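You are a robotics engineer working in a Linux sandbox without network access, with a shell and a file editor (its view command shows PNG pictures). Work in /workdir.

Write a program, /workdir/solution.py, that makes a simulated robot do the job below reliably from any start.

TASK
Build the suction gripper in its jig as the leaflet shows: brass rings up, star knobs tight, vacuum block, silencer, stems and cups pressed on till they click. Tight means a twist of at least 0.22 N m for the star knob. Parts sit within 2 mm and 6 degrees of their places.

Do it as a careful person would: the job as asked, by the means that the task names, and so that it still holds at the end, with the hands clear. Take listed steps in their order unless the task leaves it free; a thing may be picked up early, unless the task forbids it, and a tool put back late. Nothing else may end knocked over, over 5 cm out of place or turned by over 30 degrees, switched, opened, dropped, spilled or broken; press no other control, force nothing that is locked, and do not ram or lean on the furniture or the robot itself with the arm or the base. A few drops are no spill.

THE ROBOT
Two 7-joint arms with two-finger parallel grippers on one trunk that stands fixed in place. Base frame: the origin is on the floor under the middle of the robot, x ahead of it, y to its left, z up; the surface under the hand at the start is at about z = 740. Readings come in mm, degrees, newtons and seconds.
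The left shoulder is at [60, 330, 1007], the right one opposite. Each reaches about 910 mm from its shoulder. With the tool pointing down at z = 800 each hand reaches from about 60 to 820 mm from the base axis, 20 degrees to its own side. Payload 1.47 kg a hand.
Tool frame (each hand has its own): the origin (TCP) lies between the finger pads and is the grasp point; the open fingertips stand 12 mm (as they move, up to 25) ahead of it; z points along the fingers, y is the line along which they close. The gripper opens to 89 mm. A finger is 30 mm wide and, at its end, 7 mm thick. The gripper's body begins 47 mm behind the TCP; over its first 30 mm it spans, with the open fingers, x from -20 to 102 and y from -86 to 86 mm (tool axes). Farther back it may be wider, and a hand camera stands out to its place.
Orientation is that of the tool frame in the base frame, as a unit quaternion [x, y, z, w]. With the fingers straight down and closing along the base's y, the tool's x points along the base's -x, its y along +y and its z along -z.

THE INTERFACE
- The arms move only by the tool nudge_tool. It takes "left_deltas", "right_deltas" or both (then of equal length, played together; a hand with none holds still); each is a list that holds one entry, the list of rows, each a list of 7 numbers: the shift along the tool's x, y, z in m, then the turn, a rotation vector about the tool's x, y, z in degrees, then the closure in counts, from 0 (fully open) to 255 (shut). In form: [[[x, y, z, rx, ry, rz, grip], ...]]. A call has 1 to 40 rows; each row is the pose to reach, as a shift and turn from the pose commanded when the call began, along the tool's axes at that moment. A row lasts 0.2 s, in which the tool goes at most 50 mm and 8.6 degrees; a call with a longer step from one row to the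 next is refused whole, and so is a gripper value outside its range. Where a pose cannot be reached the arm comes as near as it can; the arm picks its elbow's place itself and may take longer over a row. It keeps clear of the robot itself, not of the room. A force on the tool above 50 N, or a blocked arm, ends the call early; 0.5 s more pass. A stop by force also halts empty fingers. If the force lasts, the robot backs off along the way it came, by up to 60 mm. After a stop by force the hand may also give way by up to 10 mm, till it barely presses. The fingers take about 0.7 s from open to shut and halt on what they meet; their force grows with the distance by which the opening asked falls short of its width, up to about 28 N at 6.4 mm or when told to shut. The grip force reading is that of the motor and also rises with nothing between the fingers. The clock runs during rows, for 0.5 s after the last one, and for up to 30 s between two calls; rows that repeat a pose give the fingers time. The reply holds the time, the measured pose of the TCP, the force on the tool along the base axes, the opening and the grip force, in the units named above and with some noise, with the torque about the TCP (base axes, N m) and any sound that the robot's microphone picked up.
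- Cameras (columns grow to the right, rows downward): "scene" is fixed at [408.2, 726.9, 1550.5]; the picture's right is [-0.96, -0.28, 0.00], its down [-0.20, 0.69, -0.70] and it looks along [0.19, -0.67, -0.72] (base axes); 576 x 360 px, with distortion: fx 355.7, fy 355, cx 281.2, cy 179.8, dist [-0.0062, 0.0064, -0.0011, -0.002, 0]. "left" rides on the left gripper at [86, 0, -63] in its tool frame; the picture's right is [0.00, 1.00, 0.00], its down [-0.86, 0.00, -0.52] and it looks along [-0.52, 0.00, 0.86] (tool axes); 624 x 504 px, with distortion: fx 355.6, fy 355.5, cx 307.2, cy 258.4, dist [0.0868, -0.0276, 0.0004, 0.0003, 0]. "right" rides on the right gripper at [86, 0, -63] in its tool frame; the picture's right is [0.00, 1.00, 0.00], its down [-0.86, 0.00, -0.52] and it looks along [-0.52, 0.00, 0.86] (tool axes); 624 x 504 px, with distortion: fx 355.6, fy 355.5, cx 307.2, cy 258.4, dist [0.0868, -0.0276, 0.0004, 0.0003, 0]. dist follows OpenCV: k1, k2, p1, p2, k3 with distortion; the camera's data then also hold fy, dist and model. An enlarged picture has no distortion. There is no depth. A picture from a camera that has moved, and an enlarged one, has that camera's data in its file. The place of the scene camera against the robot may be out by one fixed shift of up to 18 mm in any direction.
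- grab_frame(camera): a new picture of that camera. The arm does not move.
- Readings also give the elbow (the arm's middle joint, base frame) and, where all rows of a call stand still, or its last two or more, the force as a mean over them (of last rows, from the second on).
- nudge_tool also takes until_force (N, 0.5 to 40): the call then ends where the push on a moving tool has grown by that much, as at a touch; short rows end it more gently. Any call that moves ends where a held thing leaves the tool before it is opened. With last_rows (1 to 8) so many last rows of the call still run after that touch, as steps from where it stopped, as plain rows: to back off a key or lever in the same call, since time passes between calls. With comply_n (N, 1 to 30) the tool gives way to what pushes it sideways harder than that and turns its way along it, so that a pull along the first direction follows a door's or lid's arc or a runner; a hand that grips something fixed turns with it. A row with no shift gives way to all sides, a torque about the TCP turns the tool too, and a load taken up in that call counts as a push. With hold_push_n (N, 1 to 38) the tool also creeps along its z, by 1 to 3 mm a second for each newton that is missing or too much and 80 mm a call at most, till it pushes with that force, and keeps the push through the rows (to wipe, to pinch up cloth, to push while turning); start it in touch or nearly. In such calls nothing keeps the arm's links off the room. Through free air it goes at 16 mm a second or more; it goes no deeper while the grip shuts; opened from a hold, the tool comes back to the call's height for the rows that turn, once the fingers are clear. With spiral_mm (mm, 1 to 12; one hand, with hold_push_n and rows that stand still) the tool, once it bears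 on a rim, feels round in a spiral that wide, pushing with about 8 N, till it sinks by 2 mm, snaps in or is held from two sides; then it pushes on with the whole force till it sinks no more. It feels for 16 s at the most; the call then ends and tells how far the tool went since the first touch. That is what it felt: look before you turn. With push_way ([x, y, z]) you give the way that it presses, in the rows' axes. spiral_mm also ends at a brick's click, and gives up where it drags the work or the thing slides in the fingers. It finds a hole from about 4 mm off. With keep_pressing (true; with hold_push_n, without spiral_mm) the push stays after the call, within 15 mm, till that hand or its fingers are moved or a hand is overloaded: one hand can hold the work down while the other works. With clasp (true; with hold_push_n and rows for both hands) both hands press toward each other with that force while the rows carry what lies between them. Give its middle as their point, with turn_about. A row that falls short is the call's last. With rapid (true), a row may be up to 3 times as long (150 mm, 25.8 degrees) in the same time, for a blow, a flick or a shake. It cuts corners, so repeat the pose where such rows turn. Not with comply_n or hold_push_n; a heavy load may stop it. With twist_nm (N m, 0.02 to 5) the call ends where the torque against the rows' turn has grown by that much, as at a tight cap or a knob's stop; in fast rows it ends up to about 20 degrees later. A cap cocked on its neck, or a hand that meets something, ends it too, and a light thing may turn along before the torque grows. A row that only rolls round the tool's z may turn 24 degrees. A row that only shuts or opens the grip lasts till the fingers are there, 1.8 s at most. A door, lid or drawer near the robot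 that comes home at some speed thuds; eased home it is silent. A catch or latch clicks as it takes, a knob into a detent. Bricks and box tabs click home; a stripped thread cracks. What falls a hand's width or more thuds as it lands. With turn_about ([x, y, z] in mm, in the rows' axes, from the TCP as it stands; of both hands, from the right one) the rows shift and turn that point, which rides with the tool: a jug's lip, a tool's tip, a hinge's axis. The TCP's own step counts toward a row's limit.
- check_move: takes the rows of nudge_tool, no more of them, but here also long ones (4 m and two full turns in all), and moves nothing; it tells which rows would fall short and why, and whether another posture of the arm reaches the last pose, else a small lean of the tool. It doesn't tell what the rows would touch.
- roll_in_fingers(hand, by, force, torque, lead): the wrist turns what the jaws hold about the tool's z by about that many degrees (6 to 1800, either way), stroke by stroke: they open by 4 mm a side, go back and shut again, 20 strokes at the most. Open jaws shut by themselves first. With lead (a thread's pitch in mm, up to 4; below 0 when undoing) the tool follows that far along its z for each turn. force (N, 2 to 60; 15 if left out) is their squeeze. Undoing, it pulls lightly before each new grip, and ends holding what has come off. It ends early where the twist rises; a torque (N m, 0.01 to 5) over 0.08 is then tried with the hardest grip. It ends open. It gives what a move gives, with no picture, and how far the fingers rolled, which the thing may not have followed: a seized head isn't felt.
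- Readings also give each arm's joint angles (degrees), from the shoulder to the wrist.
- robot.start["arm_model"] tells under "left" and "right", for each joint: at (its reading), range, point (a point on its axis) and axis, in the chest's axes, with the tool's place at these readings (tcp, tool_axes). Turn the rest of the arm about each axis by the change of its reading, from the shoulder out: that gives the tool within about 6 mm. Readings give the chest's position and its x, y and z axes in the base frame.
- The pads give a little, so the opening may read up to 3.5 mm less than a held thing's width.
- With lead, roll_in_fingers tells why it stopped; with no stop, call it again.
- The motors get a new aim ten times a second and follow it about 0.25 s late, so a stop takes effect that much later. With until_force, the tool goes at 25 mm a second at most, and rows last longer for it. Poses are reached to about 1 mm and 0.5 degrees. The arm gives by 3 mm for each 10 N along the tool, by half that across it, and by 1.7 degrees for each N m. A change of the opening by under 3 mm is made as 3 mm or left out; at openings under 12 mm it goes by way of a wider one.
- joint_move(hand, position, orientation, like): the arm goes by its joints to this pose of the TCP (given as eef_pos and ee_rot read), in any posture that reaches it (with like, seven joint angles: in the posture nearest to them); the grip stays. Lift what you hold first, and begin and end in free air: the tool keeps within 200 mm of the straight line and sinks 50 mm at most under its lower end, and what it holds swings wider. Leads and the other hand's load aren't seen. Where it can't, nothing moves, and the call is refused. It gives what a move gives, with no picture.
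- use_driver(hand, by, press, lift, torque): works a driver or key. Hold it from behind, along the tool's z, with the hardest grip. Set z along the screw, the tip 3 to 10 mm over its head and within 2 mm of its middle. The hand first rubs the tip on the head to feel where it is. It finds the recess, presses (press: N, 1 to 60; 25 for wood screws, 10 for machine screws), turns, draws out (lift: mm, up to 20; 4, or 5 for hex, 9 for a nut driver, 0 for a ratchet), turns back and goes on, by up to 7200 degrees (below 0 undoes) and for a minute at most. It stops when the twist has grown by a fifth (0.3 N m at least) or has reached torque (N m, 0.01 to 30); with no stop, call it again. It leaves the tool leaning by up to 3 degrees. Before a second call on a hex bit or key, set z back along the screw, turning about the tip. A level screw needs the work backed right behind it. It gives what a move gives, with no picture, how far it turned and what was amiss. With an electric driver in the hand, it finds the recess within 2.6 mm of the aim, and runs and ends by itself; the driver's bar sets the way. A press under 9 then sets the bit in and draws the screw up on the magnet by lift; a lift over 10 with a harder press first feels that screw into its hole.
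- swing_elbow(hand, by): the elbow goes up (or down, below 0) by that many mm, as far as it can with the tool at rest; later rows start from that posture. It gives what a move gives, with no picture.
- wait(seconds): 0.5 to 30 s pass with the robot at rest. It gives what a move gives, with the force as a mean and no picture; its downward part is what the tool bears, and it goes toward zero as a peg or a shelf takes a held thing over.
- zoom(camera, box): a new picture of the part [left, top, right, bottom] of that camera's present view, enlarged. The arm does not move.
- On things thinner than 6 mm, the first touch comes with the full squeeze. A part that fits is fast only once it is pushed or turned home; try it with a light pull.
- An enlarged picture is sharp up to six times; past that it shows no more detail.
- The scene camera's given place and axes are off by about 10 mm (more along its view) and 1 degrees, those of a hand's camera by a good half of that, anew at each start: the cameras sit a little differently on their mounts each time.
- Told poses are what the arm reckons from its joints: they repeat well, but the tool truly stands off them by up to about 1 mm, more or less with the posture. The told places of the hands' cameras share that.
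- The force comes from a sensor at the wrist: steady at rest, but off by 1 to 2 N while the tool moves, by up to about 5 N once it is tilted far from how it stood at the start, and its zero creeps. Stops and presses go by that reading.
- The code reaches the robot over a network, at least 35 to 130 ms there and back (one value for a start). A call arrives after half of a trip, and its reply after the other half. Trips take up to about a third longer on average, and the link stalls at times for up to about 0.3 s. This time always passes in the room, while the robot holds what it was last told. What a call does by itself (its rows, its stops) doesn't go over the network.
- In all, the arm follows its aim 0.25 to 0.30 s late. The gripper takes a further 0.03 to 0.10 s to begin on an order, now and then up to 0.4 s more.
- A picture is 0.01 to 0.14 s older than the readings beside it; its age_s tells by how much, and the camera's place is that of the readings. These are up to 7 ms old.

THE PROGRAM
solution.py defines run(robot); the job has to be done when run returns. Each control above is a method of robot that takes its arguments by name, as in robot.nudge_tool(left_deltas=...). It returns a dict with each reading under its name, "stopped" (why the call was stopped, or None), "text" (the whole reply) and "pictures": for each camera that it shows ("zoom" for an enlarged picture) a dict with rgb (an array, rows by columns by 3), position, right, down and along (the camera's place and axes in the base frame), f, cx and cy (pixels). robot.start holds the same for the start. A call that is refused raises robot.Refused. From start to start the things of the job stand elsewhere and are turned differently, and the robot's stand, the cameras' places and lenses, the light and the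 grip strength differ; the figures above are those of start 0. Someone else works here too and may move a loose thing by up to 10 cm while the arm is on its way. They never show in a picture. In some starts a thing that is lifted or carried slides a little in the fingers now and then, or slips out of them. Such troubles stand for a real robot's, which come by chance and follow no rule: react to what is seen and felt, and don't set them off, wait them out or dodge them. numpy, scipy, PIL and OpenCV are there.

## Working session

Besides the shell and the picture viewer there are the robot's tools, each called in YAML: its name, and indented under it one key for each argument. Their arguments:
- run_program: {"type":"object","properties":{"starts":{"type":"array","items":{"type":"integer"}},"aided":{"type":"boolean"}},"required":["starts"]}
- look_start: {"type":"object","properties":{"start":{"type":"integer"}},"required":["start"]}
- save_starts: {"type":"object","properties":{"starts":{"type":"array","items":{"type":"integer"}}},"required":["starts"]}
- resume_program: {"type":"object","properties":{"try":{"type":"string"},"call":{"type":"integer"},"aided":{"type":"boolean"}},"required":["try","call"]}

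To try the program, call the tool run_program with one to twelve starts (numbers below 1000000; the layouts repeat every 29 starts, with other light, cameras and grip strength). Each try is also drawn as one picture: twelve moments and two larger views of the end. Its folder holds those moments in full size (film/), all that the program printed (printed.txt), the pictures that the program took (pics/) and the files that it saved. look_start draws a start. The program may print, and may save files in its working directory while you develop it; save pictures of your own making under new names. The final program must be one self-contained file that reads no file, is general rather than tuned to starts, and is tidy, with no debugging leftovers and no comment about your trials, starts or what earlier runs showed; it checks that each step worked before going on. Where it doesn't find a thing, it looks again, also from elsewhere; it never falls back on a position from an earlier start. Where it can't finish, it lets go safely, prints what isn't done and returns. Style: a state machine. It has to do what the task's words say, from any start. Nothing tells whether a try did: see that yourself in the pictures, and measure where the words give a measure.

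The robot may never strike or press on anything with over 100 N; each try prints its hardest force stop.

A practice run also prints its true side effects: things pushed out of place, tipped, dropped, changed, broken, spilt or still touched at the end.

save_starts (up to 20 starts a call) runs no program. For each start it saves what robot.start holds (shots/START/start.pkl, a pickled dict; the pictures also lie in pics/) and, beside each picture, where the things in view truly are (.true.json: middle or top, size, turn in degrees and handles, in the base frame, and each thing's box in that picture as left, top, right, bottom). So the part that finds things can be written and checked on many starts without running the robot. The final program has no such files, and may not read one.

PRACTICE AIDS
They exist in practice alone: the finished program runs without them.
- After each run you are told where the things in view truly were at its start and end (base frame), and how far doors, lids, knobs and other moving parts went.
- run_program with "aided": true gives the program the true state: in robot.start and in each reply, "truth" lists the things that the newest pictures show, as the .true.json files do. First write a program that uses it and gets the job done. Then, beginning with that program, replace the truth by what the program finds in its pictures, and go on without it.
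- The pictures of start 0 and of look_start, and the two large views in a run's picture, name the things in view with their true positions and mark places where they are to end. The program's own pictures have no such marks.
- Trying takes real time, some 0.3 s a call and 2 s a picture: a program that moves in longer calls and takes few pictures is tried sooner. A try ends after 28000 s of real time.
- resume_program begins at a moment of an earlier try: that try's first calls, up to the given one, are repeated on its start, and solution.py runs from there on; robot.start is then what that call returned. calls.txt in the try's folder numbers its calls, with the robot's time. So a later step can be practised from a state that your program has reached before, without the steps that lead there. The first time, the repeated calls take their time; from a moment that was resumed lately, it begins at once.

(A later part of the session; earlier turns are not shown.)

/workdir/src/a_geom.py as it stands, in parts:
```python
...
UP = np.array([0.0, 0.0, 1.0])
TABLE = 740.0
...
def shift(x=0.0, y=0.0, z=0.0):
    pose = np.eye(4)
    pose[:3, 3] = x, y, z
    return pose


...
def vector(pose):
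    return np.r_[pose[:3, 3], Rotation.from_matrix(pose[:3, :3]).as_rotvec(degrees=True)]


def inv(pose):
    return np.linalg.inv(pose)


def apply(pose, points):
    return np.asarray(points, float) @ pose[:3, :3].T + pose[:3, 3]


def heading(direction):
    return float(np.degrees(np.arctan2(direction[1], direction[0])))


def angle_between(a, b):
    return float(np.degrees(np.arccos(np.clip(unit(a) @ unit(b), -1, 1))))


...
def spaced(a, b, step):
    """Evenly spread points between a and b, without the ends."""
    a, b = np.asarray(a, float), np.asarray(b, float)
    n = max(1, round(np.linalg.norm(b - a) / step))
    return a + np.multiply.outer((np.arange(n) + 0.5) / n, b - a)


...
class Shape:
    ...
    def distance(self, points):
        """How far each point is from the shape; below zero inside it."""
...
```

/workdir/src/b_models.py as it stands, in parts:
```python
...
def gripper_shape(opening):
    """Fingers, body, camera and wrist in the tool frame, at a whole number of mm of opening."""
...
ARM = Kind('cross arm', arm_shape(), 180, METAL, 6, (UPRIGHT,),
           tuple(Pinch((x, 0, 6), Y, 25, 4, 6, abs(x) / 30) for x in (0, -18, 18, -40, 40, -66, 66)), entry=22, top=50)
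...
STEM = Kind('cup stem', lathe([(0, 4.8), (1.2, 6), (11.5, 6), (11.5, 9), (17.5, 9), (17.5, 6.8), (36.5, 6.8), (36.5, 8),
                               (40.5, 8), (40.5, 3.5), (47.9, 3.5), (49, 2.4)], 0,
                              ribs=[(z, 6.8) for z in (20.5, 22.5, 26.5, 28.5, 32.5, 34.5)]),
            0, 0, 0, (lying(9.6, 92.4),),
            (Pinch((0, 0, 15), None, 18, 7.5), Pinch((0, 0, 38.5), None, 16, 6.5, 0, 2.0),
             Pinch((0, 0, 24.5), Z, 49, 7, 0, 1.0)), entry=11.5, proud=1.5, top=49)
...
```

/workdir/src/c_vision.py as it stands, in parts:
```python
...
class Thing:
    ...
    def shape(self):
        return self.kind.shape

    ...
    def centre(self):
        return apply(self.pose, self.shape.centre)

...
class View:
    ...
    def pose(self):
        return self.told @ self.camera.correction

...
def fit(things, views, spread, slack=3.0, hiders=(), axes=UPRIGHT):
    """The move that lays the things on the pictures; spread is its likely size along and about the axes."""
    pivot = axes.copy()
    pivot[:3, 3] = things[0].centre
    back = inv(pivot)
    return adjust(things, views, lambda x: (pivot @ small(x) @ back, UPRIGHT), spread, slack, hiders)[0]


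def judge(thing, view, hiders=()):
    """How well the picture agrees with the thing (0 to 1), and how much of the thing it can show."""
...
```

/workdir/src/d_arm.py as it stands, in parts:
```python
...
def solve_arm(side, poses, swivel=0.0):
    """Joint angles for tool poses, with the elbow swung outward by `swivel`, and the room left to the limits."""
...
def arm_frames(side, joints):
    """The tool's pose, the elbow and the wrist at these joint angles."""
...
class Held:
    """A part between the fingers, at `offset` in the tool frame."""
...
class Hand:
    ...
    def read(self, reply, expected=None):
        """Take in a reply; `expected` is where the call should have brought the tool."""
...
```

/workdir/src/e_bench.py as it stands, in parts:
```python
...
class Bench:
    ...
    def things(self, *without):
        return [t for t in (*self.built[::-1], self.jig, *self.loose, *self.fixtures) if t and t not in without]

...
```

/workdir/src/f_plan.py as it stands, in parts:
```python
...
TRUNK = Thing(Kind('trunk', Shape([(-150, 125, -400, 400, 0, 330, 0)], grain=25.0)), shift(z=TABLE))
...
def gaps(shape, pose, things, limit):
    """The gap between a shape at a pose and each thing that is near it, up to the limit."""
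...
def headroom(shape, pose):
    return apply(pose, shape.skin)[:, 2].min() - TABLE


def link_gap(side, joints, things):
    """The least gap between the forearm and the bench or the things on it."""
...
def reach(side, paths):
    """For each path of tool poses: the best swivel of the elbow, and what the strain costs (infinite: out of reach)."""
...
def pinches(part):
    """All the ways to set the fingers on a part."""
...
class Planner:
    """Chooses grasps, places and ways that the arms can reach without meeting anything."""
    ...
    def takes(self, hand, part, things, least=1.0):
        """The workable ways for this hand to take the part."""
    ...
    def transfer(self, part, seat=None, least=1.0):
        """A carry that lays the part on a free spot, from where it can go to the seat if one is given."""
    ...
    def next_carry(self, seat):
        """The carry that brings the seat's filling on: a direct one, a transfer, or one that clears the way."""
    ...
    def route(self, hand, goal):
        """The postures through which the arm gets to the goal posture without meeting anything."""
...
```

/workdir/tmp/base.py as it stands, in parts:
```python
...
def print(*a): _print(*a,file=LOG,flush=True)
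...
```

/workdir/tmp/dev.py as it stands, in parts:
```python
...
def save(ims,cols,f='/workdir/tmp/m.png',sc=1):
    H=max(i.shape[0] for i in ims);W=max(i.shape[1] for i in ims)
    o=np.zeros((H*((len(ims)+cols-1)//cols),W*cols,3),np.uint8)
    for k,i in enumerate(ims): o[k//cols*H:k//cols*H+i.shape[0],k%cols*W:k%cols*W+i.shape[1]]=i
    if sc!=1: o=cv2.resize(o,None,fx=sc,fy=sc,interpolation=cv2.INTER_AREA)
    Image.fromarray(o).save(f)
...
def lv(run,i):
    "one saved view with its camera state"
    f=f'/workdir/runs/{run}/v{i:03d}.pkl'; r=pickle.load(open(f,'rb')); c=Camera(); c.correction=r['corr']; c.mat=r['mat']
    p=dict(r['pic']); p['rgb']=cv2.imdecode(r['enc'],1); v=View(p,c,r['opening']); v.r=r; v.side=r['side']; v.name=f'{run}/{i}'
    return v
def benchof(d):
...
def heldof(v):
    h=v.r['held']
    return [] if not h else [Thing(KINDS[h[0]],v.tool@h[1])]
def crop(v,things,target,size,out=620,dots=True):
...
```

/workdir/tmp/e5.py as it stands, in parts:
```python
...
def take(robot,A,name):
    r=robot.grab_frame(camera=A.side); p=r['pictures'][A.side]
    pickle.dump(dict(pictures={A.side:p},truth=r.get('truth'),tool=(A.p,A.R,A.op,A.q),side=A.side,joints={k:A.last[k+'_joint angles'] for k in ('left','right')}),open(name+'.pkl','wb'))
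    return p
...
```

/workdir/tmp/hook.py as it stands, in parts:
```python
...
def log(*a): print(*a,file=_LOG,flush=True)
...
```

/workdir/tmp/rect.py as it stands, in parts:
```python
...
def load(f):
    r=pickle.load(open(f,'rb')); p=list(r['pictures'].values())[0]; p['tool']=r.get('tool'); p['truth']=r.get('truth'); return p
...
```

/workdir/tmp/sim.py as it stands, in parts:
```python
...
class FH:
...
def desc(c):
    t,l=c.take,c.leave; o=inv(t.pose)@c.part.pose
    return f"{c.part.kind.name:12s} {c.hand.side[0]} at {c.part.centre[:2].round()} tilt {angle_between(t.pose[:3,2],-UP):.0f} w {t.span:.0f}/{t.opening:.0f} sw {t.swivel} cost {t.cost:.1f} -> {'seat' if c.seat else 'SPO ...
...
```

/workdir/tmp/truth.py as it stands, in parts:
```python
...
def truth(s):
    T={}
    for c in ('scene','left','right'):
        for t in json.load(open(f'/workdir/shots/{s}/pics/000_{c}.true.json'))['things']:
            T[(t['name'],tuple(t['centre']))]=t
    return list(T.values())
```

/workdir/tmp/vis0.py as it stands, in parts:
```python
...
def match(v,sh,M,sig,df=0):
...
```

View /workdir/tmp/m.png

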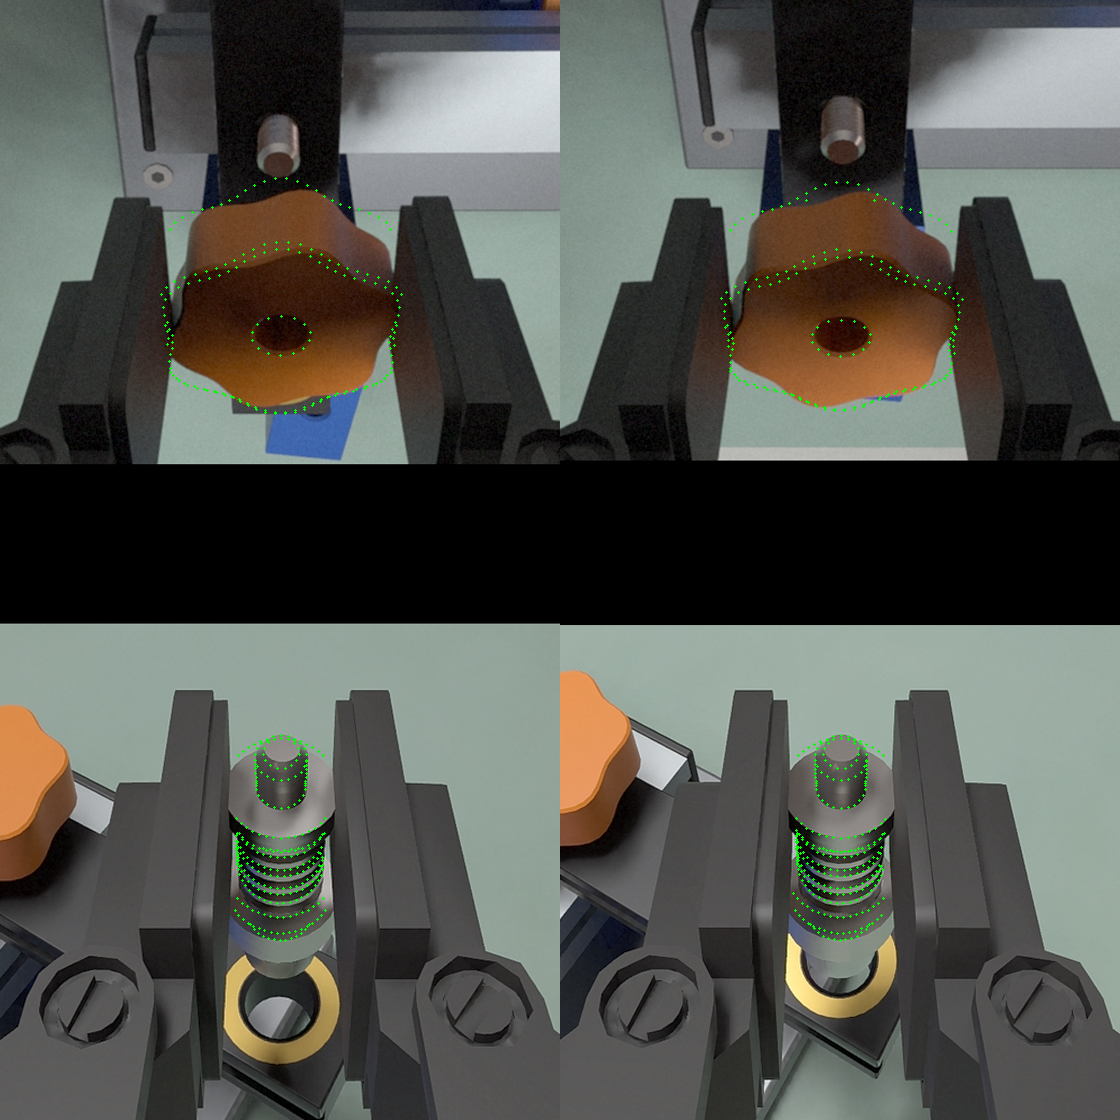

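```bash
cd /workdir && ls runs; python3 - <<'E'
import re,glob
import numpy as np
for f in sorted(glob.glob('runs/02[1-4]*/log.txt')):
    view=None; first=False
    for l in open(f):
        if l.startswith('STATE insert'): first=True
        m=re.match(r'\s+view (\d+)',l)
        if m: view=int(m.group(1))
        m=re.match(r'\s+HELD (.*) shift \[(.*?)\] turn \[(.*?)\] q (\S+)(.*)',l)
        if m:
            s=np.array(m.group(2).split(),float); t=np.array(m.group(3).split(),float); q=float(m.group(4))
            if first and (np.linalg.norm(s)>2 or np.linalg.norm(t)>3.5 or q<0.8): print(f.split('/')[1],view,m.group(1),s,t,q,m.group(5))
            first=False
E
```

```text
016_start10
016_start11
016_start12
016_start19
016_start2
016_start6
016_start9
019_start1
019_start13
019_start19
019_start4
019_start5
020_start1
022_start0
022_start19
022_start2
022_start3
022_start4
022_start5
022_start7
023_start10
023_start11
023_start12
023_start14
023_start15
023_start6
023_start8
023_start9
024_start11
024_start12
024_start16
024_start17
024_start6
024_start8
024_start9
022_start0 124 suction cup [ 0.1  0.3 -0.5] [0.  0.  0.1] 0.65  truth d [-1.3  1.2 -0.7] tilt 0
022_start0 140 suction cup [ 0.2  0.1 -0.6] [0.8 0.1 1.1] 0.6  truth d [ 0.2 -0.7 -0.9] tilt 1
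022_start0 148 suction cup [ 0.2  0.4 -0.6] [ 0.1 -0.2 -0. ] 0.61  truth d [-0.4  1.6 -0.3] tilt 0
022_start19 124 suction cup [ 0.1  0.4 -0.5] [-0.2  0.1 -0.5] 0.64  truth d [ 0.3  1.4 -0.4] tilt 0
022_start19 132 suction cup [ 0.2  0.5 -1. ] [-0.4  0.1  0.1] 0.72  truth d [ 0.1  1.8 -1.2] tilt 0
022_start19 140 suction cup [ 0.5  0.5 -0.9] [0.1 0.  0.2] 0.63  truth d [ 0.2  1.4 -0.7] tilt 0
022_start19 148 suction cup [ 1.   0.4 -0.9] [0.1 0.3 0.1] 0.65  truth d [ 0.4  1.6 -1.1] tilt 0
022_start2 115 suction cup [ 0.7  0.4 -0.6] [-0.  -0.  -0.2] 0.74  truth d [ 0.5  0.6 -1.1] tilt 0
022_start2 123 suction cup [ 0.   0.3 -0.9] [ 0.3 -0.3 -0.1] 0.69  truth d [-0.  -0.4 -0.3] tilt 0
022_start2 131 suction cup [-0.1  0.3 -0.4] [ 0.3 -0.2  0.7] 0.74  truth d [ 1.1  0.6 -0.1] tilt 0
022_start2 139 suction cup [ 0.2  0.3 -0.3] [ 0.2 -0.2 -0.7] 0.76  truth d [ 1.4 -0.  -0.5] tilt 0
022_start3 34 main beam [ 1.  -0.2  4.3] [-0.3 -0.3 -0. ] 0.92  truth d [ 0.4  1.  -0.2] tilt 0
022_start3 132 suction cup [-0.  -0.2 -0.6] [-0.1 -0.2 -0.2] 0.65  truth d [-0.2  1.2 -0.8] tilt 0
022_start3 140 suction cup [ 0.2 -0.3 -0.4] [ 0.1  0.2 -0.8] 0.65  truth d [ 0.7  0.3 -0.6] tilt 1
022_start3 148 suction cup [ 0.6 -0.1 -0.8] [-0.  -0.2  0. ] 0.67  truth d [-0.1  0.9 -0.7] tilt 0
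022_start3 156 suction cup [ 0.5 -0.3 -1.1] [ 0.1 -0.3  0. ] 0.75  truth d [-0.4  0.7 -1. ] tilt 1
022_start4 127 suction cup [ 0.7  0.5 -0.5] [-0.   0.  -0.5] 0.67  truth d [-1.2  0.8 -0.4] tilt 0
022_start4 135 suction cup [ 0.1  0.1 -0.7] [ 0.2 -0.1  0.4] 0.66  truth d [-0.6  0.4 -0.7] tilt 0
022_start4 143 suction cup [ 0.6  0.4 -0.8] [-0.1 -0.5  0.1] 0.66  truth d [-1.2  1.2 -1. ] tilt 0
022_start4 153 suction cup [1.  0.3 5.1] [ 0.1  0.3 -0. ] 0.95  truth d [ 0.1  0.8 -1. ] tilt 0
022_start5 126 suction cup [ 0.5  0.1 -0.5] [-0.1  0.1 -0.1] 0.65  truth d [ 0.5 -1.1 -1. ] tilt 0
022_start5 134 suction cup [ 0.6  0.2 -0.4] [-0.5  0.1  0.6] 0.68  truth d [ 0.6 -0.6 -0.4] tilt 0
022_start5 142 suction cup [ 0.3  0.1 -0.6] [-0.   0.   1.2] 0.59  truth d [ 0.7 -0.6 -0.2] tilt 0
022_start5 150 suction cup [ 0.3  0.1 -0.5] [-0.  -0.   0.3] 0.69  truth d [ 0.9 -0.8 -0.9] tilt 0
022_start7 44 cross arm [-0.3 -0.1  4. ] [-0.  -0.5 -0. ] 0.88  truth d [ 0.7 -0.3  0.2] tilt 0
022_start7 126 suction cup [ 0.1  0.5 -0.6] [-0.4 -0.   1. ] 0.71  truth d [ 0.6  1.6 -0.6] tilt 0
022_start7 134 suction cup [ 0.4 -0.  -0.9] [-0.7 -0.5  0.1] 0.74  truth d [ 0.2 -0.  -0.5] tilt 0
022_start7 142 suction cup [-0.2  0.4 -0.6] [-0.1 -0.2  0.1] 0.73  truth d [ 0.1  1.6 -0.5] tilt 0
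022_start7 150 suction cup [-0.4  0.3 -0.7] [ 0.  -0.6 -0.1] 0.67  truth d [ 0.   1.4 -1.4] tilt 0
024_start11 37 cross arm [0.3 0.2 2.8] [ 0.1 -0.2 -0.3] 1.0  truth d [-1.5 -2.  -0.9] tilt 0
024_start11 59 star knob [ 0.1 -0.  -0. ] [0.  4.5 0. ] 0.64  truth d [-8.9 -1.6 -8. ] tilt 3
024_start11 73 star knob [-4.3  0.1  5.8] [ 0.3 -3.5  0.1] 0.99  truth d [ 0.1 -1.6 -0.4] tilt 3
024_start11 112 cup stem [-3.7  0.2  3.1] [-0.1  7.7 -0.3] 0.78  truth d [ 1.  -4.1  1.9] tilt 1
024_start12 115 suction cup [ 0.5 -0.  -0.4] [-0.2 -0.1 -0. ] 0.67  truth d [-0.6 -0.8 -0.6] tilt 0
024_start16 121 suction cup [ 0.3  0.2 -0.9] [-0.2  0.2 -0.1] 0.66  truth d [-1.   0.4 -0.8] tilt 0
024_start16 129 suction cup [ 0.4  0.1 -1.2] [-0.3 -0.3 -0.5] 0.59  truth d [ 1.9  0.2 -1.1] tilt 0
024_start16 137 suction cup [ 0.6  0.4 -0.4] [-0.4 -0.2 -0.6] 0.61  truth d [-1.4  2.4 -0.8] tilt 0
024_start16 145 suction cup [ 0.   0.1 -1.6] [ 0.2 -0.  -0. ] 0.65  truth d [ 1.4  0.5 -1.2] tilt 0
024_start17 109 cup stem [-0.5 -0.1  0.9] [ 0.  -3.5 -0.2] 0.9  truth d [-0.6 -0.6  0.2] tilt 4
024_start17 117 suction cup [ 0.4  0.2 -0.5] [ 0.2 -0.1  0.1] 0.69  truth d [ 0.9 -0.4 -0.8] tilt 0
024_start17 133 suction cup [-0.4  0.1 -0.1] [-0.5 -0.2 -1.2] 0.74  truth d [ 0.6 -0.1 -0.5] tilt 0
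024_start17 141 suction cup [ 0.3 -0.4 -0. ] [-0.1 -0.1 -0.6] 0.65  truth d [-0.1  0.9  0. ] tilt 0
024_start6 131 suction cup [ 0.5  0.  -0.3] [-0.1  0.2 -0.3] 0.68  truth d [ 1.  -0.1 -0.4] tilt 0
024_start6 139 suction cup [-0.7  0.4 -0.1] [-0.2 -0.9  1.1] 0.6  truth d [ 1.4  0.6 -0.4] tilt 0
024_start6 147 suction cup [-0.3  0.1 -0.1] [-0.2 -0.2 -0.1] 0.62  truth d [ 0.7 -1.  -0.4] tilt 0
024_start6 155 suction cup [-0.2 -0.8  0.6] [ 2.  -0.2 -0.6] 0.66  truth d [ 1.2 -0.4 -0.6] tilt 3
024_start8 122 suction cup [ 0.9  0.5 -0.5] [-0.1 -0.4  0.1] 0.55  truth d [-0.8 -2.  -1.2] tilt 0
024_start8 130 suction cup [ 0.3  0.2 -0.3] [-0.2 -0.2 -0.3] 0.69  truth d [-0.3 -1.3 -0.7] tilt 0
024_start8 138 suction cup [ 0.8  0.5 -1. ] [-0.  -0.3  0. ] 0.6  truth d [-1.5 -1.2 -0.5] tilt 0
024_start8 146 suction cup [ 0.9  0.6 -0.7] [-0.2 -0.2  0.7] 0.58  truth d [-0.5 -1.1 -0.8] tilt 1
```

```bash
cd /workdir && cat > tmp/a2.py <<'E'
exec(open('/workdir/tmp/dev.py').read())
run='024_start11'
W,Zm=lv(run,111),lv(run,112); views=[W,Zm]; tool=W.tool
part=heldof(W)[0]
ims=[crop(Zm,[part],part.centre,70,480)]
T=[t for t in Zm.r['truth'] if t['name']=='cup stem']; t=min(T,key=lambda t:np.linalg.norm(np.array(t['centre'])-part.centre)); print(t, part.centre, tool[:3,:3])
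seen=Thing(STEM,fit([part],views,(0.7,0.3,0.4,0.5,2,0.5),1.5,axes=tool)@part.pose); print(judge(part,Zm),judge(seen,Zm),vector(inv(tool)@seen.pose@inv(part.pose)@tool))
ims.append(crop(Zm,[seen],part.centre,70,480))
res=[]
for dx in np.arange(-9,9.1,1.5):
  for dz in (-6,-3,0,3,6):
    st=Thing(STEM,shift(*tool[:3,:3]@[dx,0,dz])@part.pose)
    s=Thing(STEM,fit([st],[Zm],(2,0.3,2,0.5,4,0.5),1.5,axes=tool)@st.pose)
    res.append((judge(s,Zm)[0],tool[:3,:3].T@(s.centre-part.centre),vector(inv(tool)@s.pose@inv(part.pose)@tool)[4],s))
res.sort(key=lambda r:-r[0])
for r in res[:14]: print('%.2f'%r[0],r[1],'%.1f'%r[2])
ims.append(crop(Zm,[res[0][3]],part.centre,70,480)); save(ims,3)
E
python3 tmp/a2.py
```

```text
{'name': 'cup stem', 'centre': [591.0, 35.0, 847.0], 'size': [18.0, 18.0, 49.0], 'yaw': 131.0, 'tilt': 1, 'foot_top_z': [822.0, 872.0]} [591.07  36.67 849.18] [[-0.07  0.87 -0.49]
 [ 0.11  0.5   0.86]
 [ 0.99  0.   -0.13]]
(0.6559250354766846, np.float64(0.6484560570071259)) (0.6970701217651367, np.float64(0.7064439140811456)) [-0.6   0.13 -0.17 -0.04  1.27 -0.26]
0.97 [-4.4   0.24  0.1 ] -1.5
0.97 [-3.85  0.21 -0.38] -1.3
0.97 [-3.52  0.26 -0.66] -1.1
0.97 [-3.52  0.19 -0.68] -1.1
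0.96 [-3.2   0.16 -0.95] -1.0
0.96 [-3.21  0.18 -0.94] -1.0
0.87 [-3.1   0.22  1.43] 5.8
0.86 [-4.02  0.25  1.06] 2.6
0.85 [-2.89  0.25  0.11] 2.9
0.85 [-5.88  0.21  3.69] 4.7
0.83 [-4.83  0.24  1.74] 2.4
0.82 [ 1.22  0.13 -4.33] 0.1
0.80 [-3.83  0.21  3.13] 7.1
0.79 [-10.19   0.21   4.04] -1.1
```

View /workdir/tmp/m.png

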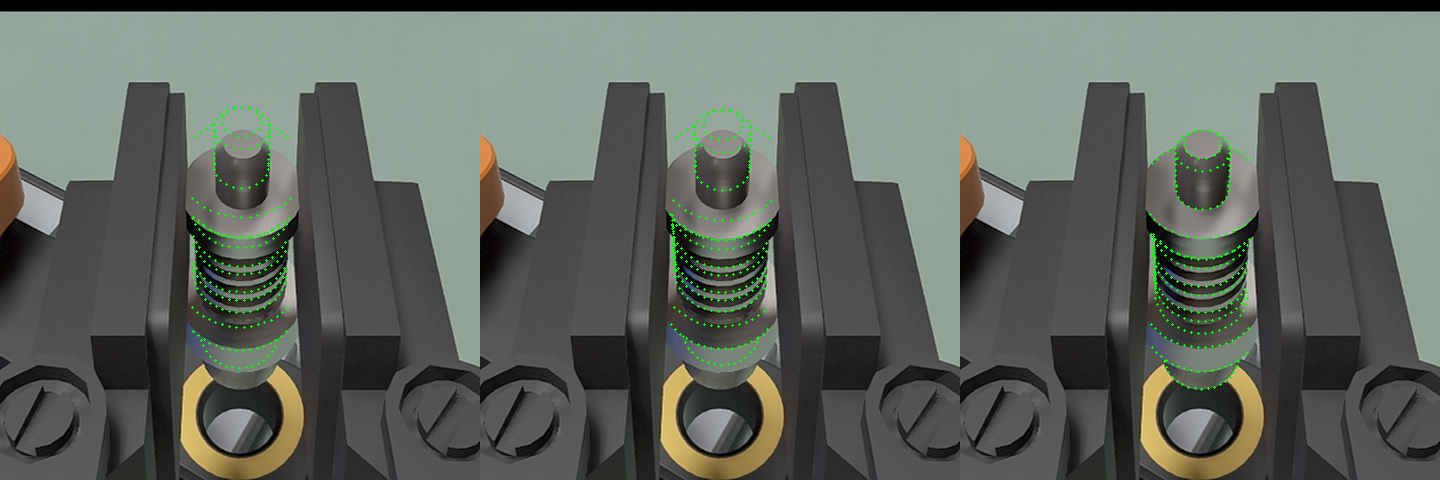

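```bash
cd /workdir && grep -E "#379 " runs/024_start16/log.txt | cut -c200-900; grep -n "^379\|^37[4-8]" runs/024_start16/calls.txt | cut -c1-400; cat > tmp/a3.py <<'E'
__name__='x'
exec(open('/workdir/tmp/sim.py').read())
d=pickle.load(open('/workdir/runs/024_start16/s0370_choose.pkl','rb')); B=benchof(d['bench'])
H=[FH('right'),FH('left')]; H[1].parked=False; P=Planner(B,H)
seat=next(s for s in B.seats if not s.done); c=P.next_carry(seat); print(desc(c))
h=H[1]; h.joints=np.array([68,66,-1,40,0,75,153.]); h.opening=17.6; h.held=Held(STEM,inv(c.take.pose)@c.part.pose,1); B.loose.remove(c.part)
goal=solve_arm('left',c.leave.before,c.leave.swivel)[0][0]; print('goal',goal,c.leave.before[:3,3])
print(P.route(h,goal))
for k in np.linspace(0,1,11):
    q=h.joints+(goal-h.joints)*k; t=arm_frames('left',q)[0]
    print('%.1f'%k,q.round(),t[:3,3].round(),round(headroom(gripper_shape(18),t)),round(min(gaps(gripper_shape(18),t,B.things(),40),default=40)))
q=np.array([56,59,19,61,-45,86,134.]); t=arm_frames('left',q)[0]; print(t[:3,3],[(x.kind.name,list(gaps(gripper_shape(18),t,[x],20))) for x in B.things() if list(gaps(gripper_shape(18),t,[x],20))])
E
python3 tmp/a3.py
```

```text
 (the readings are from after the stop); the commanded pose is now the measured one
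374:374 920.1 s nudge_tool
375:375 921.8 s nudge_tool
376:376 924.2 s joint_move
377:377 925.9 s nudge_tool
378:378 928.6 s joint_move
379:379 930.1 s nudge_tool
cup stem     l at [ 323. -336.] tilt 0 w 18/30 sw 0 cost 2.4 -> seat [ 449. -187.] tilt 92 hd -15 op 30 sw 20 cost 1.6
goal [  43.17   40.8    31.14  118.27 -132.64   91.23  148.34] [ 431.94 -182.24  884.76]
[array([  43.17,   40.8 ,   31.14,  118.27, -132.64,   91.23,  148.34])]
0.0 [ 68.  66.  -1.  40.   0.  75. 153.] [ 334. -326.  810.] 45 38
0.1 [ 66.  63.   2.  48. -13.  77. 153.] [ 370. -273.  788.] 19 25
0.2 [ 63.  61.   5.  56. -27.  78. 152.] [ 400. -223.  776.] 5 -2
0.3 [ 61.  58.   9.  63. -40.  80. 152.] [ 427. -180.  774.] 2 -10
0.4 [ 58.  56.  12.  71. -53.  81. 151.] [ 450. -147.  780.] 9 -10
0.5 [ 56.  53.  15.  79. -66.  83. 151.] [ 470. -126.  793.] 23 0
0.6 [ 53.  51.  18.  87. -80.  85. 150.] [ 483. -118.  809.] 42 -5
0.7 [ 51.  48.  21.  95. -93.  86. 150.] [ 488. -123.  828.] 52 1
0.8 [  48.   46.   25.  103. -106.   88.  149.] [ 483. -137.  848.] 62 13
0.9 [  46.   43.   28.  110. -119.   90.  149.] [ 465. -158.  867.] 73 32
1.0 [  43.   41.   31.  118. -133.   91.  148.] [ 432. -182.  885.] 83 40
[ 413.38 -184.43  789.54] [('cross arm', [np.float64(-4.093490444196391)]), ('main beam', [np.float64(20.0)]), ('jig', [np.float64(20.0)]), ('suction cup', [np.float64(20.0)]), ('suction cup', [np.float64(20.0)]), ('rack', [np.float64(20.0)])]
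```

```bash
cd /workdir && cat >> tmp/a3.py <<'E'
th=B.things()
for q in (h.joints,goal,solve_arm('left',c.take.after,c.take.swivel)[0][0]):
    t,e,w=arm_frames('left',q); print(q.round(),t[:3,3].round(),'elbow',e.round(),'wrist',w.round(),'link',link_gap('left',q,th), [(x.kind.name,round(link_gap('left',q,[x]))) for x in th if link_gap('left',q,[x])<30][:6],
      'held',min(gaps(STEM.shape,t@h.held.offset,th,20),default=20),headroom(STEM.shape,t@h.held.offset))
print(spaced(0,1,3/132.))
E
python3 tmp/a3.py | tail -8; sed -n 1,80p src/a_geom.py
```

```text
0.9 [  46.   43.   28.  110. -119.   90.  149.] [ 465. -158.  867.] 73 32
1.0 [  43.   41.   31.  118. -133.   91.  148.] [ 432. -182.  885.] 83 40
[ 413.38 -184.43  789.54] [('cross arm', [np.float64(-4.093490444196391)]), ('main beam', [np.float64(20.0)]), ('jig', [np.float64(20.0)]), ('suction cup', [np.float64(20.0)]), ('suction cup', [np.float64(20.0)]), ('rack', [np.float64(20.0)])]
[ 68.  66.  -1.  40.   0.  75. 153.] [ 334. -326.  810.] elbow [ 169.   62. 1078.] wrist [ 303. -262. 1058.] link 260.33436306535964 [] held 20 43.4544436596841
[  43.   41.   31.  118. -133.   91.  148.] [ 432. -182.  885.] elbow [ 206.  156. 1199.] wrist [201. -80. 939.] link 141.05521584036273 [] held 20.0 118.50000000049795
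[ 68.  64.   0.  41.   0.  74. 154.] [ 323. -333.  821.] elbow [ 166.   63. 1086.] wrist [ 295. -263. 1068.] link 270.2736842105264 [] held 20 54.86416997482809
[0.01 0.03 0.06 0.08 0.1  0.12 0.15 0.17 0.19 0.22 0.24 0.26 0.28 0.31 0.33 0.35 0.38 0.4  0.42 0.44 0.47 0.49 0.51 0.53 0.56 0.58 0.6  0.62 0.65 0.67 0.69 0.72 0.74 0.76 0.78 0.81 0.83 0.85 0.88
 0.9  0.92 0.94 0.97 0.99]
import heapq
import itertools
from dataclasses import dataclass, replace
from enum import Enum, auto
from functools import lru_cache

import cv2
import numpy as np
from scipy.optimize import least_squares
from scipy.spatial.transform import Rotation

UP = np.array([0.0, 0.0, 1.0])
TABLE = 740.0
MAT, GREY, RED, ORANGE, YELLOW, BLUE, CREAM, DARK = (1 << i for i in range(8))


# ------------------------------------------------------------------ geometry

def unit(v):
    v = np.asarray(v, float)
    return v / np.maximum(np.linalg.norm(v, axis=-1, keepdims=True), 1e-9)


def dot(a, b):
    return (a * b).sum(-1)


def shift(x=0.0, y=0.0, z=0.0):
    pose = np.eye(4)
    pose[:3, 3] = x, y, z
    return pose


def turn(x=0.0, y=0.0, z=0.0):
    """Pose that turns by a rotation vector in degrees."""
    pose = np.eye(4)
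    pose[:3, :3] = cv2.Rodrigues(np.radians(np.array([x, y, z], float)))[0]
    return pose


def small(v):
    """Pose from a shift (mm) and a rotation vector (degrees)."""
    return shift(*v[:3]) @ turn(*v[3:6])


def vector(pose):
    return np.r_[pose[:3, 3], Rotation.from_matrix(pose[:3, :3]).as_rotvec(degrees=True)]


def inv(pose):
    return np.linalg.inv(pose)


def apply(pose, points):
    return np.asarray(points, float) @ pose[:3, :3].T + pose[:3, 3]


def heading(direction):
    return float(np.degrees(np.arctan2(direction[1], direction[0])))


def angle_between(a, b):
    return float(np.degrees(np.arccos(np.clip(unit(a) @ unit(b), -1, 1))))


def wrap(angle, period=360.0):
    return (angle + period / 2) % period - period / 2


def within(points, low, high):
    return ((points > low) & (points < high)).all(-1)


def spaced(a, b, step):
    """Evenly spread points between a and b, without the ends."""
    a, b = np.asarray(a, float), np.asarray(b, float)
    n = max(1, round(np.linalg.norm(b - a) / step))
    return a + np.multiply.outer((np.arange(n) + 0.5) / n, b - a)
```

```bash
cd /workdir && ls runs/024_start16 | grep -v "^v[0-9]\|^s0" ; ls runs/024_start16/film
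```

```text
calls.txt
film
film.png
log.txt
pics
printed.txt
solution.py
00_0s.png
01_26s.png
02_92s.png
03_116s.png
04_148s.png
05_208s.png
06_310s.png
07_563s.png
08_719s.png
09_886s.png
10_1211s.png
11_1316s.png
```

View /workdir/runs/024_start16/film.png

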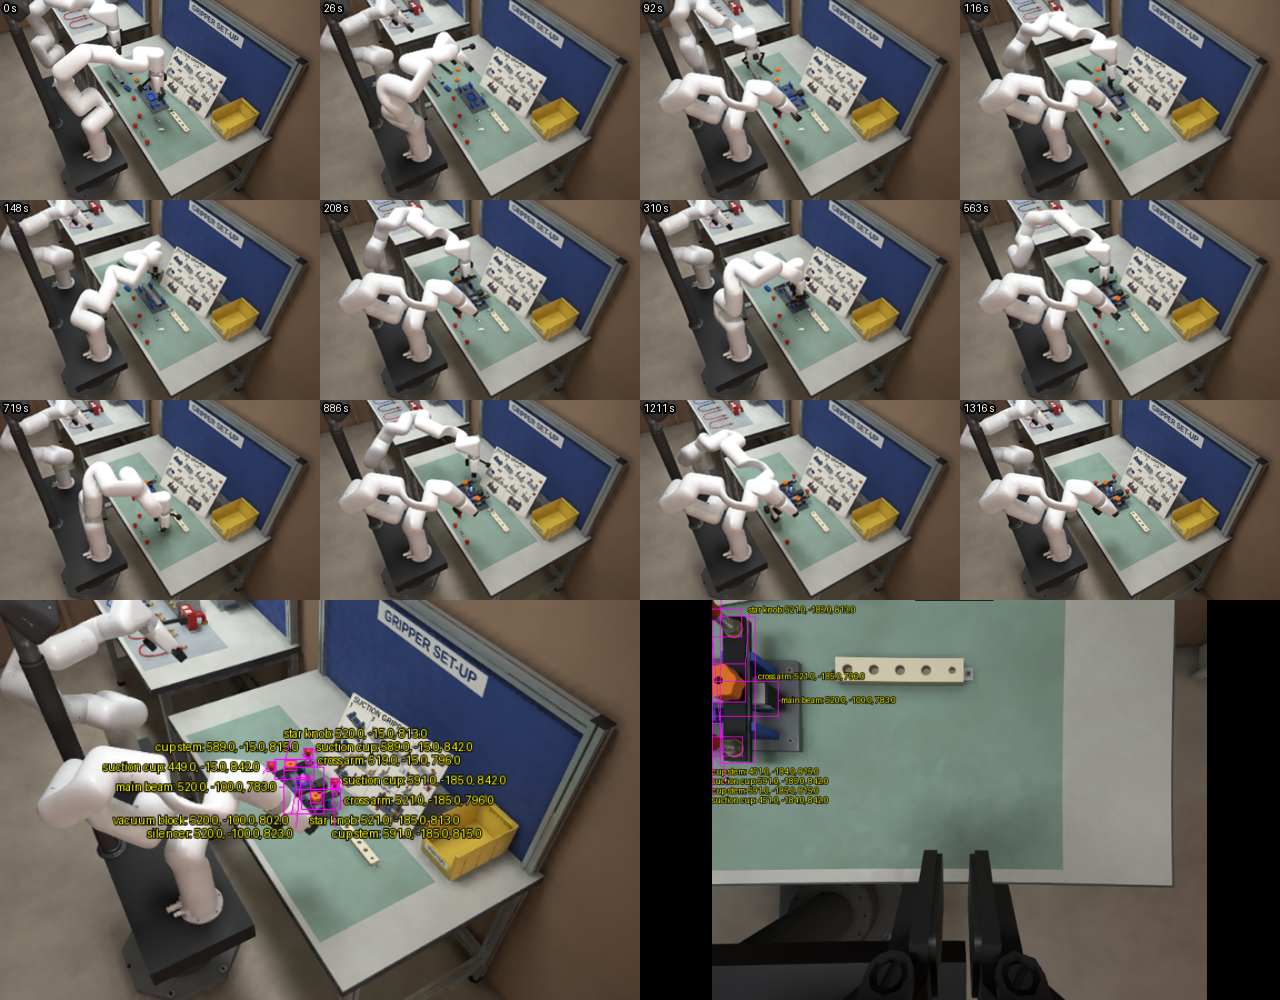

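```bash
cd /workdir && cat > tmp/a4.py <<'E'
__name__='x'
exec(open('/workdir/tmp/sim.py').read())
d=pickle.load(open('/workdir/runs/024_start9/s0062_choose.pkl','rb')); B=benchof(d['bench'])
H=[FH('right'),FH('left')]; P=Planner(B,H)
print(B.jig.pose[:3,3]); fut=B.future
for part in B.loose:
    if part.kind is STEM and part.centre[1]>0:
        print(part.centre,heading(part.pose[:,2]))
        things=B.things(part)+[TRUNK]
        column = apply(part.pose, part.shape.skin) * [1, 1, 0] + (TABLE + 56) * UP
        print('col',min(t.shape.distance(apply(inv(t.pose), column)).min() for t in fut))
        for h in H:
            for name,th in (('future',things+fut),('now',things)):
                t=next(P.takes(h,part,th),None); print(h.side,name,None if t is None else (round(t.cost,2),t.span,round(angle_between(t.pose[:3,2],-UP))))
        c=P.transfer(part); print(c and desc(c))
print([(p.kind.name,p.centre.round().tolist()) for p in B.loose])
d=pickle.load(open('/workdir/runs/024_start9/s0378_choose.pkl','rb')); B=benchof(d['bench']); P=Planner(B,H)
part=next(p for p in B.loose if p.kind is STEM); print(part.centre); things=B.things(part)+[TRUNK]
for h in H:
    for least in (1,-1.5):
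        t=list(P.takes(h,part,things,least)); print(h.side,least,[(round(x.cost,1),x.span,round(angle_between(x.pose[:3,2],-UP))) for x in t])
E
python3 tmp/a4.py; python3 - <<'E'
exec(open('/workdir/tmp/dev.py').read())
v=lv('024_start9',120); Image.fromarray(v.rgb).save('/workdir/tmp/m.png'); print(v.wide)
E
```

```text
[519.92  -0.59 740.  ]
[591.61  55.22 748.51] -93.95159699723833
col -5.699999999999999
right future None
right now None
left future None
left now None
None
[('star knob', [597.0, 285.0, 751.0]), ('star knob', [683.0, 330.0, 751.0]), ('vacuum block', [392.0, -214.0, 752.0]), ('suction cup', [410.0, -134.0, 751.0]), ('suction cup', [409.0, -66.0, 751.0]), ('suction cup', [336.0, -103.0, 751.0]), ('suction cup', [711.0, -323.0, 751.0]), ('cross arm', [662.0, 48.0, 746.0]), ('cross arm', [473.0, 329.0, 746.0]), ('cup stem', [328.0, -311.0, 749.0]), ('cup stem', [530.0, -395.0, 749.0]), ('cup stem', [592.0, 55.0, 749.0]), ('cup stem', [368.0, -381.0, 749.0]), ('silencer', [538.0, -244.0, 748.0])]
[591.15  54.79 748.47]
right 1 []
right -1.5 []
left 1 []
left -1.5 []
True
```

View /workdir/tmp/m.png

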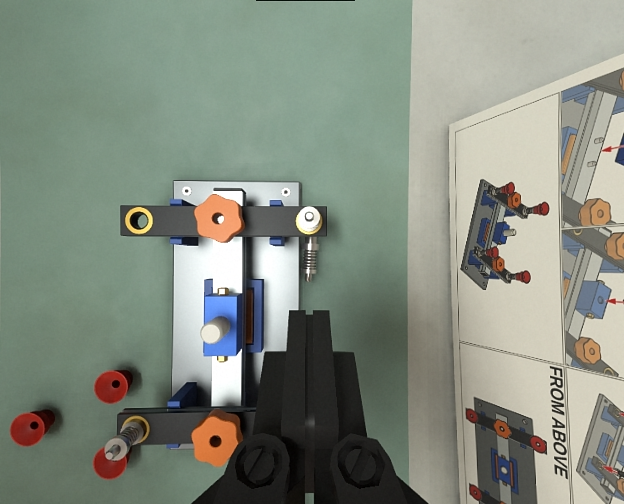

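```bash
cd /workdir && cat > tmp/a4.py <<'E'
__name__='x'
exec(open('/workdir/tmp/sim.py').read())
print([(t['centre'],t['yaw']) for t in truth(9) if t['name'] in('cup stem','cross arm')])
d=pickle.load(open('/workdir/runs/024_start9/s0062_choose.pkl','rb')); B=benchof(d['bench'])
H=[FH('right'),FH('left')]; P=Planner(B,H)
part=[p for p in B.loose if p.kind is STEM and p.centre[1]>0][0]; things=B.things(part)+[TRUNK]
print([heading(p.pose[:,0]) for p in B.loose if p.kind is ARM])
S=[s for s in pinches(part) if s.span==49]
for h in H:
    sw,st=reach(h.side,np.array([(s.before,s.pose,s.after) for s in S]))
    for s,c in zip(S,st):
        if c<np.inf and s.cost<2.9:
            g=lambda sh,T:[(t.kind.name[-4:],round(float(x),1)) for t in T for x in gaps(sh,s.pose,[t],7) if x<3]
            print(h.side[0],'%.1f'%s.cost,s.pose[:3,3].round(),s.pose[:3,2].round(1),'head %.1f'%headroom(gripper_shape(49),s.pose),g(gripper_shape(49),things),g(gripper_shape(55),things+[part]))
E
python3 tmp/a4.py | head -50
```

```text
[([662.0, 49.0, 746.0], 163.0), ([473.0, 331.0, 746.0], -176.0), ([329.0, -311.0, 749.0], 58.0), ([592.0, 56.0, 749.0], -172.0), ([369.0, -380.0, 749.0], -141.0), ([530.0, -394.0, 749.0], -89.0)]
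[72.60285984783135, 94.49707203439431]
r 1.0 [592.  55. 764.] [ 0.  0. -1.] head 0.2 [('jig', -3.3)] [('jig', -2.7), ('stem', 3.0)]
r 1.4 [598.  54. 764.] [ 0.  0. -1.] head 0.2 [('jig', -0.4)] [('jig', -0.6), ('stem', 3.0)]
r 1.4 [586.  55. 764.] [ 0.  0. -1.] head 0.2 [('jig', -3.3)] [('jig', -4.1), ('stem', 3.0)]
r 1.8 [604.  54. 764.] [ 0.  0. -1.] head 0.2 [] [('stem', 3.0)]
r 1.8 [580.  55. 764.] [ 0.  0. -1.] head 0.2 [('jig', -3.3)] [('jig', -4.1), ('stem', 3.0)]
r 2.0 [588.  55. 766.] [ 0.2  0.  -1. ] head 0.2 [('jig', -3.4)] [('jig', -2.7), ('stem', 3.0)]
r 2.0 [595.  54. 766.] [ 0.2  0.  -1. ] head 0.2 [('jig', -0.9)] [('jig', -0.9), ('stem', 3.0)]
r 2.7 [582.  55. 766.] [ 0.2  0.  -1. ] head 0.2 [('jig', -3.4)] [('jig', -4.1), ('stem', 3.0)]
r 2.3 [601.  54. 766.] [ 0.2  0.  -1. ] head 0.2 [] [('stem', 3.0)]
r 2.0 [595.  54. 766.] [-0.2  0.1 -1. ] head 0.2 [('jig', -4.6)] [('jig', -3.6), ('stem', 3.0)]
r 2.7 [601.  54. 766.] [-0.2  0.1 -1. ] head 0.2 [('jig', -0.9)] [('jig', -0.9), ('stem', 3.0)]
r 2.0 [589.  55. 766.] [-0.2  0.1 -1. ] head 0.2 [('jig', -4.6)] [('jig', -4.9), ('stem', 3.0)]
r 2.3 [583.  55. 766.] [-0.2  0.1 -1. ] head 0.2 [('jig', -4.6)] [('jig', -4.9), ('stem', 3.0)]
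r 2.8 [597.  54. 768.] [ 0.3  0.  -0.9] head 0.2 [('jig', 2.6)] [('jig', 2.6), ('stem', 3.0)]
r 1.0 [592.  55. 764.] [ 0.  0. -1.] head 0.2 [('jig', -3.3)] [('jig', -2.7), ('stem', 3.0)]
r 1.4 [586.  55. 764.] [ 0.  0. -1.] head 0.2 [('jig', -3.3)] [('jig', -4.1), ('stem', 3.0)]
r 1.4 [598.  54. 764.] [ 0.  0. -1.] head 0.2 [('jig', -0.4)] [('jig', -0.6), ('stem', 3.0)]
r 1.8 [580.  55. 764.] [ 0.  0. -1.] head 0.2 [('jig', -3.3)] [('jig', -4.1), ('stem', 3.0)]
r 1.8 [604.  54. 764.] [ 0.  0. -1.] head 0.2 [] [('stem', 3.0)]
r 2.0 [595.  54. 766.] [-0.2  0.1 -1. ] head 0.2 [('jig', -4.6)] [('jig', -3.6), ('stem', 3.0)]
r 2.0 [589.  55. 766.] [-0.2  0.1 -1. ] head 0.2 [('jig', -4.6)] [('jig', -4.9), ('stem', 3.0)]
r 2.7 [601.  54. 766.] [-0.2  0.1 -1. ] head 0.2 [('jig', -0.9)] [('jig', -0.9), ('stem', 3.0)]
r 2.3 [583.  55. 766.] [-0.2  0.1 -1. ] head 0.2 [('jig', -4.6)] [('jig', -4.9), ('stem', 3.0)]
r 2.0 [588.  55. 766.] [ 0.2  0.  -1. ] head 0.2 [('jig', -3.4)] [('jig', -2.7), ('stem', 3.0)]
r 2.7 [582.  55. 766.] [ 0.2  0.  -1. ] head 0.2 [('jig', -3.4)] [('jig', -4.1), ('stem', 3.0)]
r 2.0 [595.  54. 766.] [ 0.2  0.  -1. ] head 0.2 [('jig', -0.9)] [('jig', -0.9), ('stem', 3.0)]
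r 2.3 [601.  54. 766.] [ 0.2  0.  -1. ] head 0.2 [] [('stem', 3.0)]
r 2.8 [597.  54. 768.] [ 0.3  0.  -0.9] head 0.2 [] [('stem', 3.0)]
l 1.0 [592.  55. 764.] [ 0.  0. -1.] head 0.2 [('jig', -3.3)] [('jig', -2.7), ('stem', 3.0)]
l 1.4 [598.  54. 764.] [ 0.  0. -1.] head 0.2 [('jig', -0.4)] [('jig', -0.6), ('stem', 3.0)]
l 1.4 [586.  55. 764.] [ 0.  0. -1.] head 0.2 [('jig', -3.3)] [('jig', -4.1), ('stem', 3.0)]
l 1.8 [604.  54. 764.] [ 0.  0. -1.] head 0.2 [] [('stem', 3.0)]
l 1.8 [580.  55. 764.] [ 0.  0. -1.] head 0.2 [('jig', -3.3)] [('jig', -4.1), ('stem', 3.0)]
l 2.0 [588.  55. 766.] [ 0.2  0.  -1. ] head 0.2 [('jig', -3.4)] [('jig', -2.7), ('stem', 3.0)]
l 2.0 [595.  54. 766.] [ 0.2  0.  -1. ] head 0.2 [('jig', -0.9)] [('jig', -0.9), ('stem', 3.0)]
l 2.7 [582.  55. 766.] [ 0.2  0.  -1. ] head 0.2 [('jig', -3.4)] [('jig', -4.1), ('stem', 3.0)]
l 2.3 [601.  54. 766.] [ 0.2  0.  -1. ] head 0.2 [] [('stem', 3.0)]
l 2.0 [595.  54. 766.] [-0.2  0.1 -1. ] head 0.2 [('jig', -4.6)] [('jig', -3.6), ('stem', 3.0)]
l 2.7 [601.  54. 766.] [-0.2  0.1 -1. ] head 0.2 [('jig', -0.9)] [('jig', -0.9), ('stem', 3.0)]
l 2.0 [589.  55. 766.] [-0.2  0.1 -1. ] head 0.2 [('jig', -4.6)] [('jig', -4.9), ('stem', 3.0)]
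l 2.3 [583.  55. 766.] [-0.2  0.1 -1. ] head 0.2 [('jig', -4.6)] [('jig', -4.9), ('stem', 3.0)]
l 2.8 [597.  54. 768.] [ 0.3  0.  -0.9] head 0.2 [('jig', 2.6)] [('jig', 2.6), ('stem', 3.0)]
l 2.8 [586.  55. 768.] [-0.3  0.1 -0.9] head 0.2 [('jig', -2.2)] [('jig', -2.8), ('stem', 3.0)]
l 1.0 [592.  55. 764.] [ 0.  0. -1.] head 0.2 [('jig', -3.3)] [('jig', -2.7), ('stem', 3.0)]
l 1.4 [586.  55. 764.] [ 0.  0. -1.] head 0.2 [('jig', -3.3)] [('jig', -4.1), ('stem', 3.0)]
l 1.4 [598.  54. 764.] [ 0.  0. -1.] head 0.2 [('jig', -0.4)] [('jig', -0.6), ('stem', 3.0)]
l 1.8 [580.  55. 764.] [ 0.  0. -1.] head 0.2 [('jig', -3.3)] [('jig', -4.1), ('stem', 3.0)]
l 1.8 [604.  54. 764.] [ 0.  0. -1.] head 0.2 [] [('stem', 3.0)]
```

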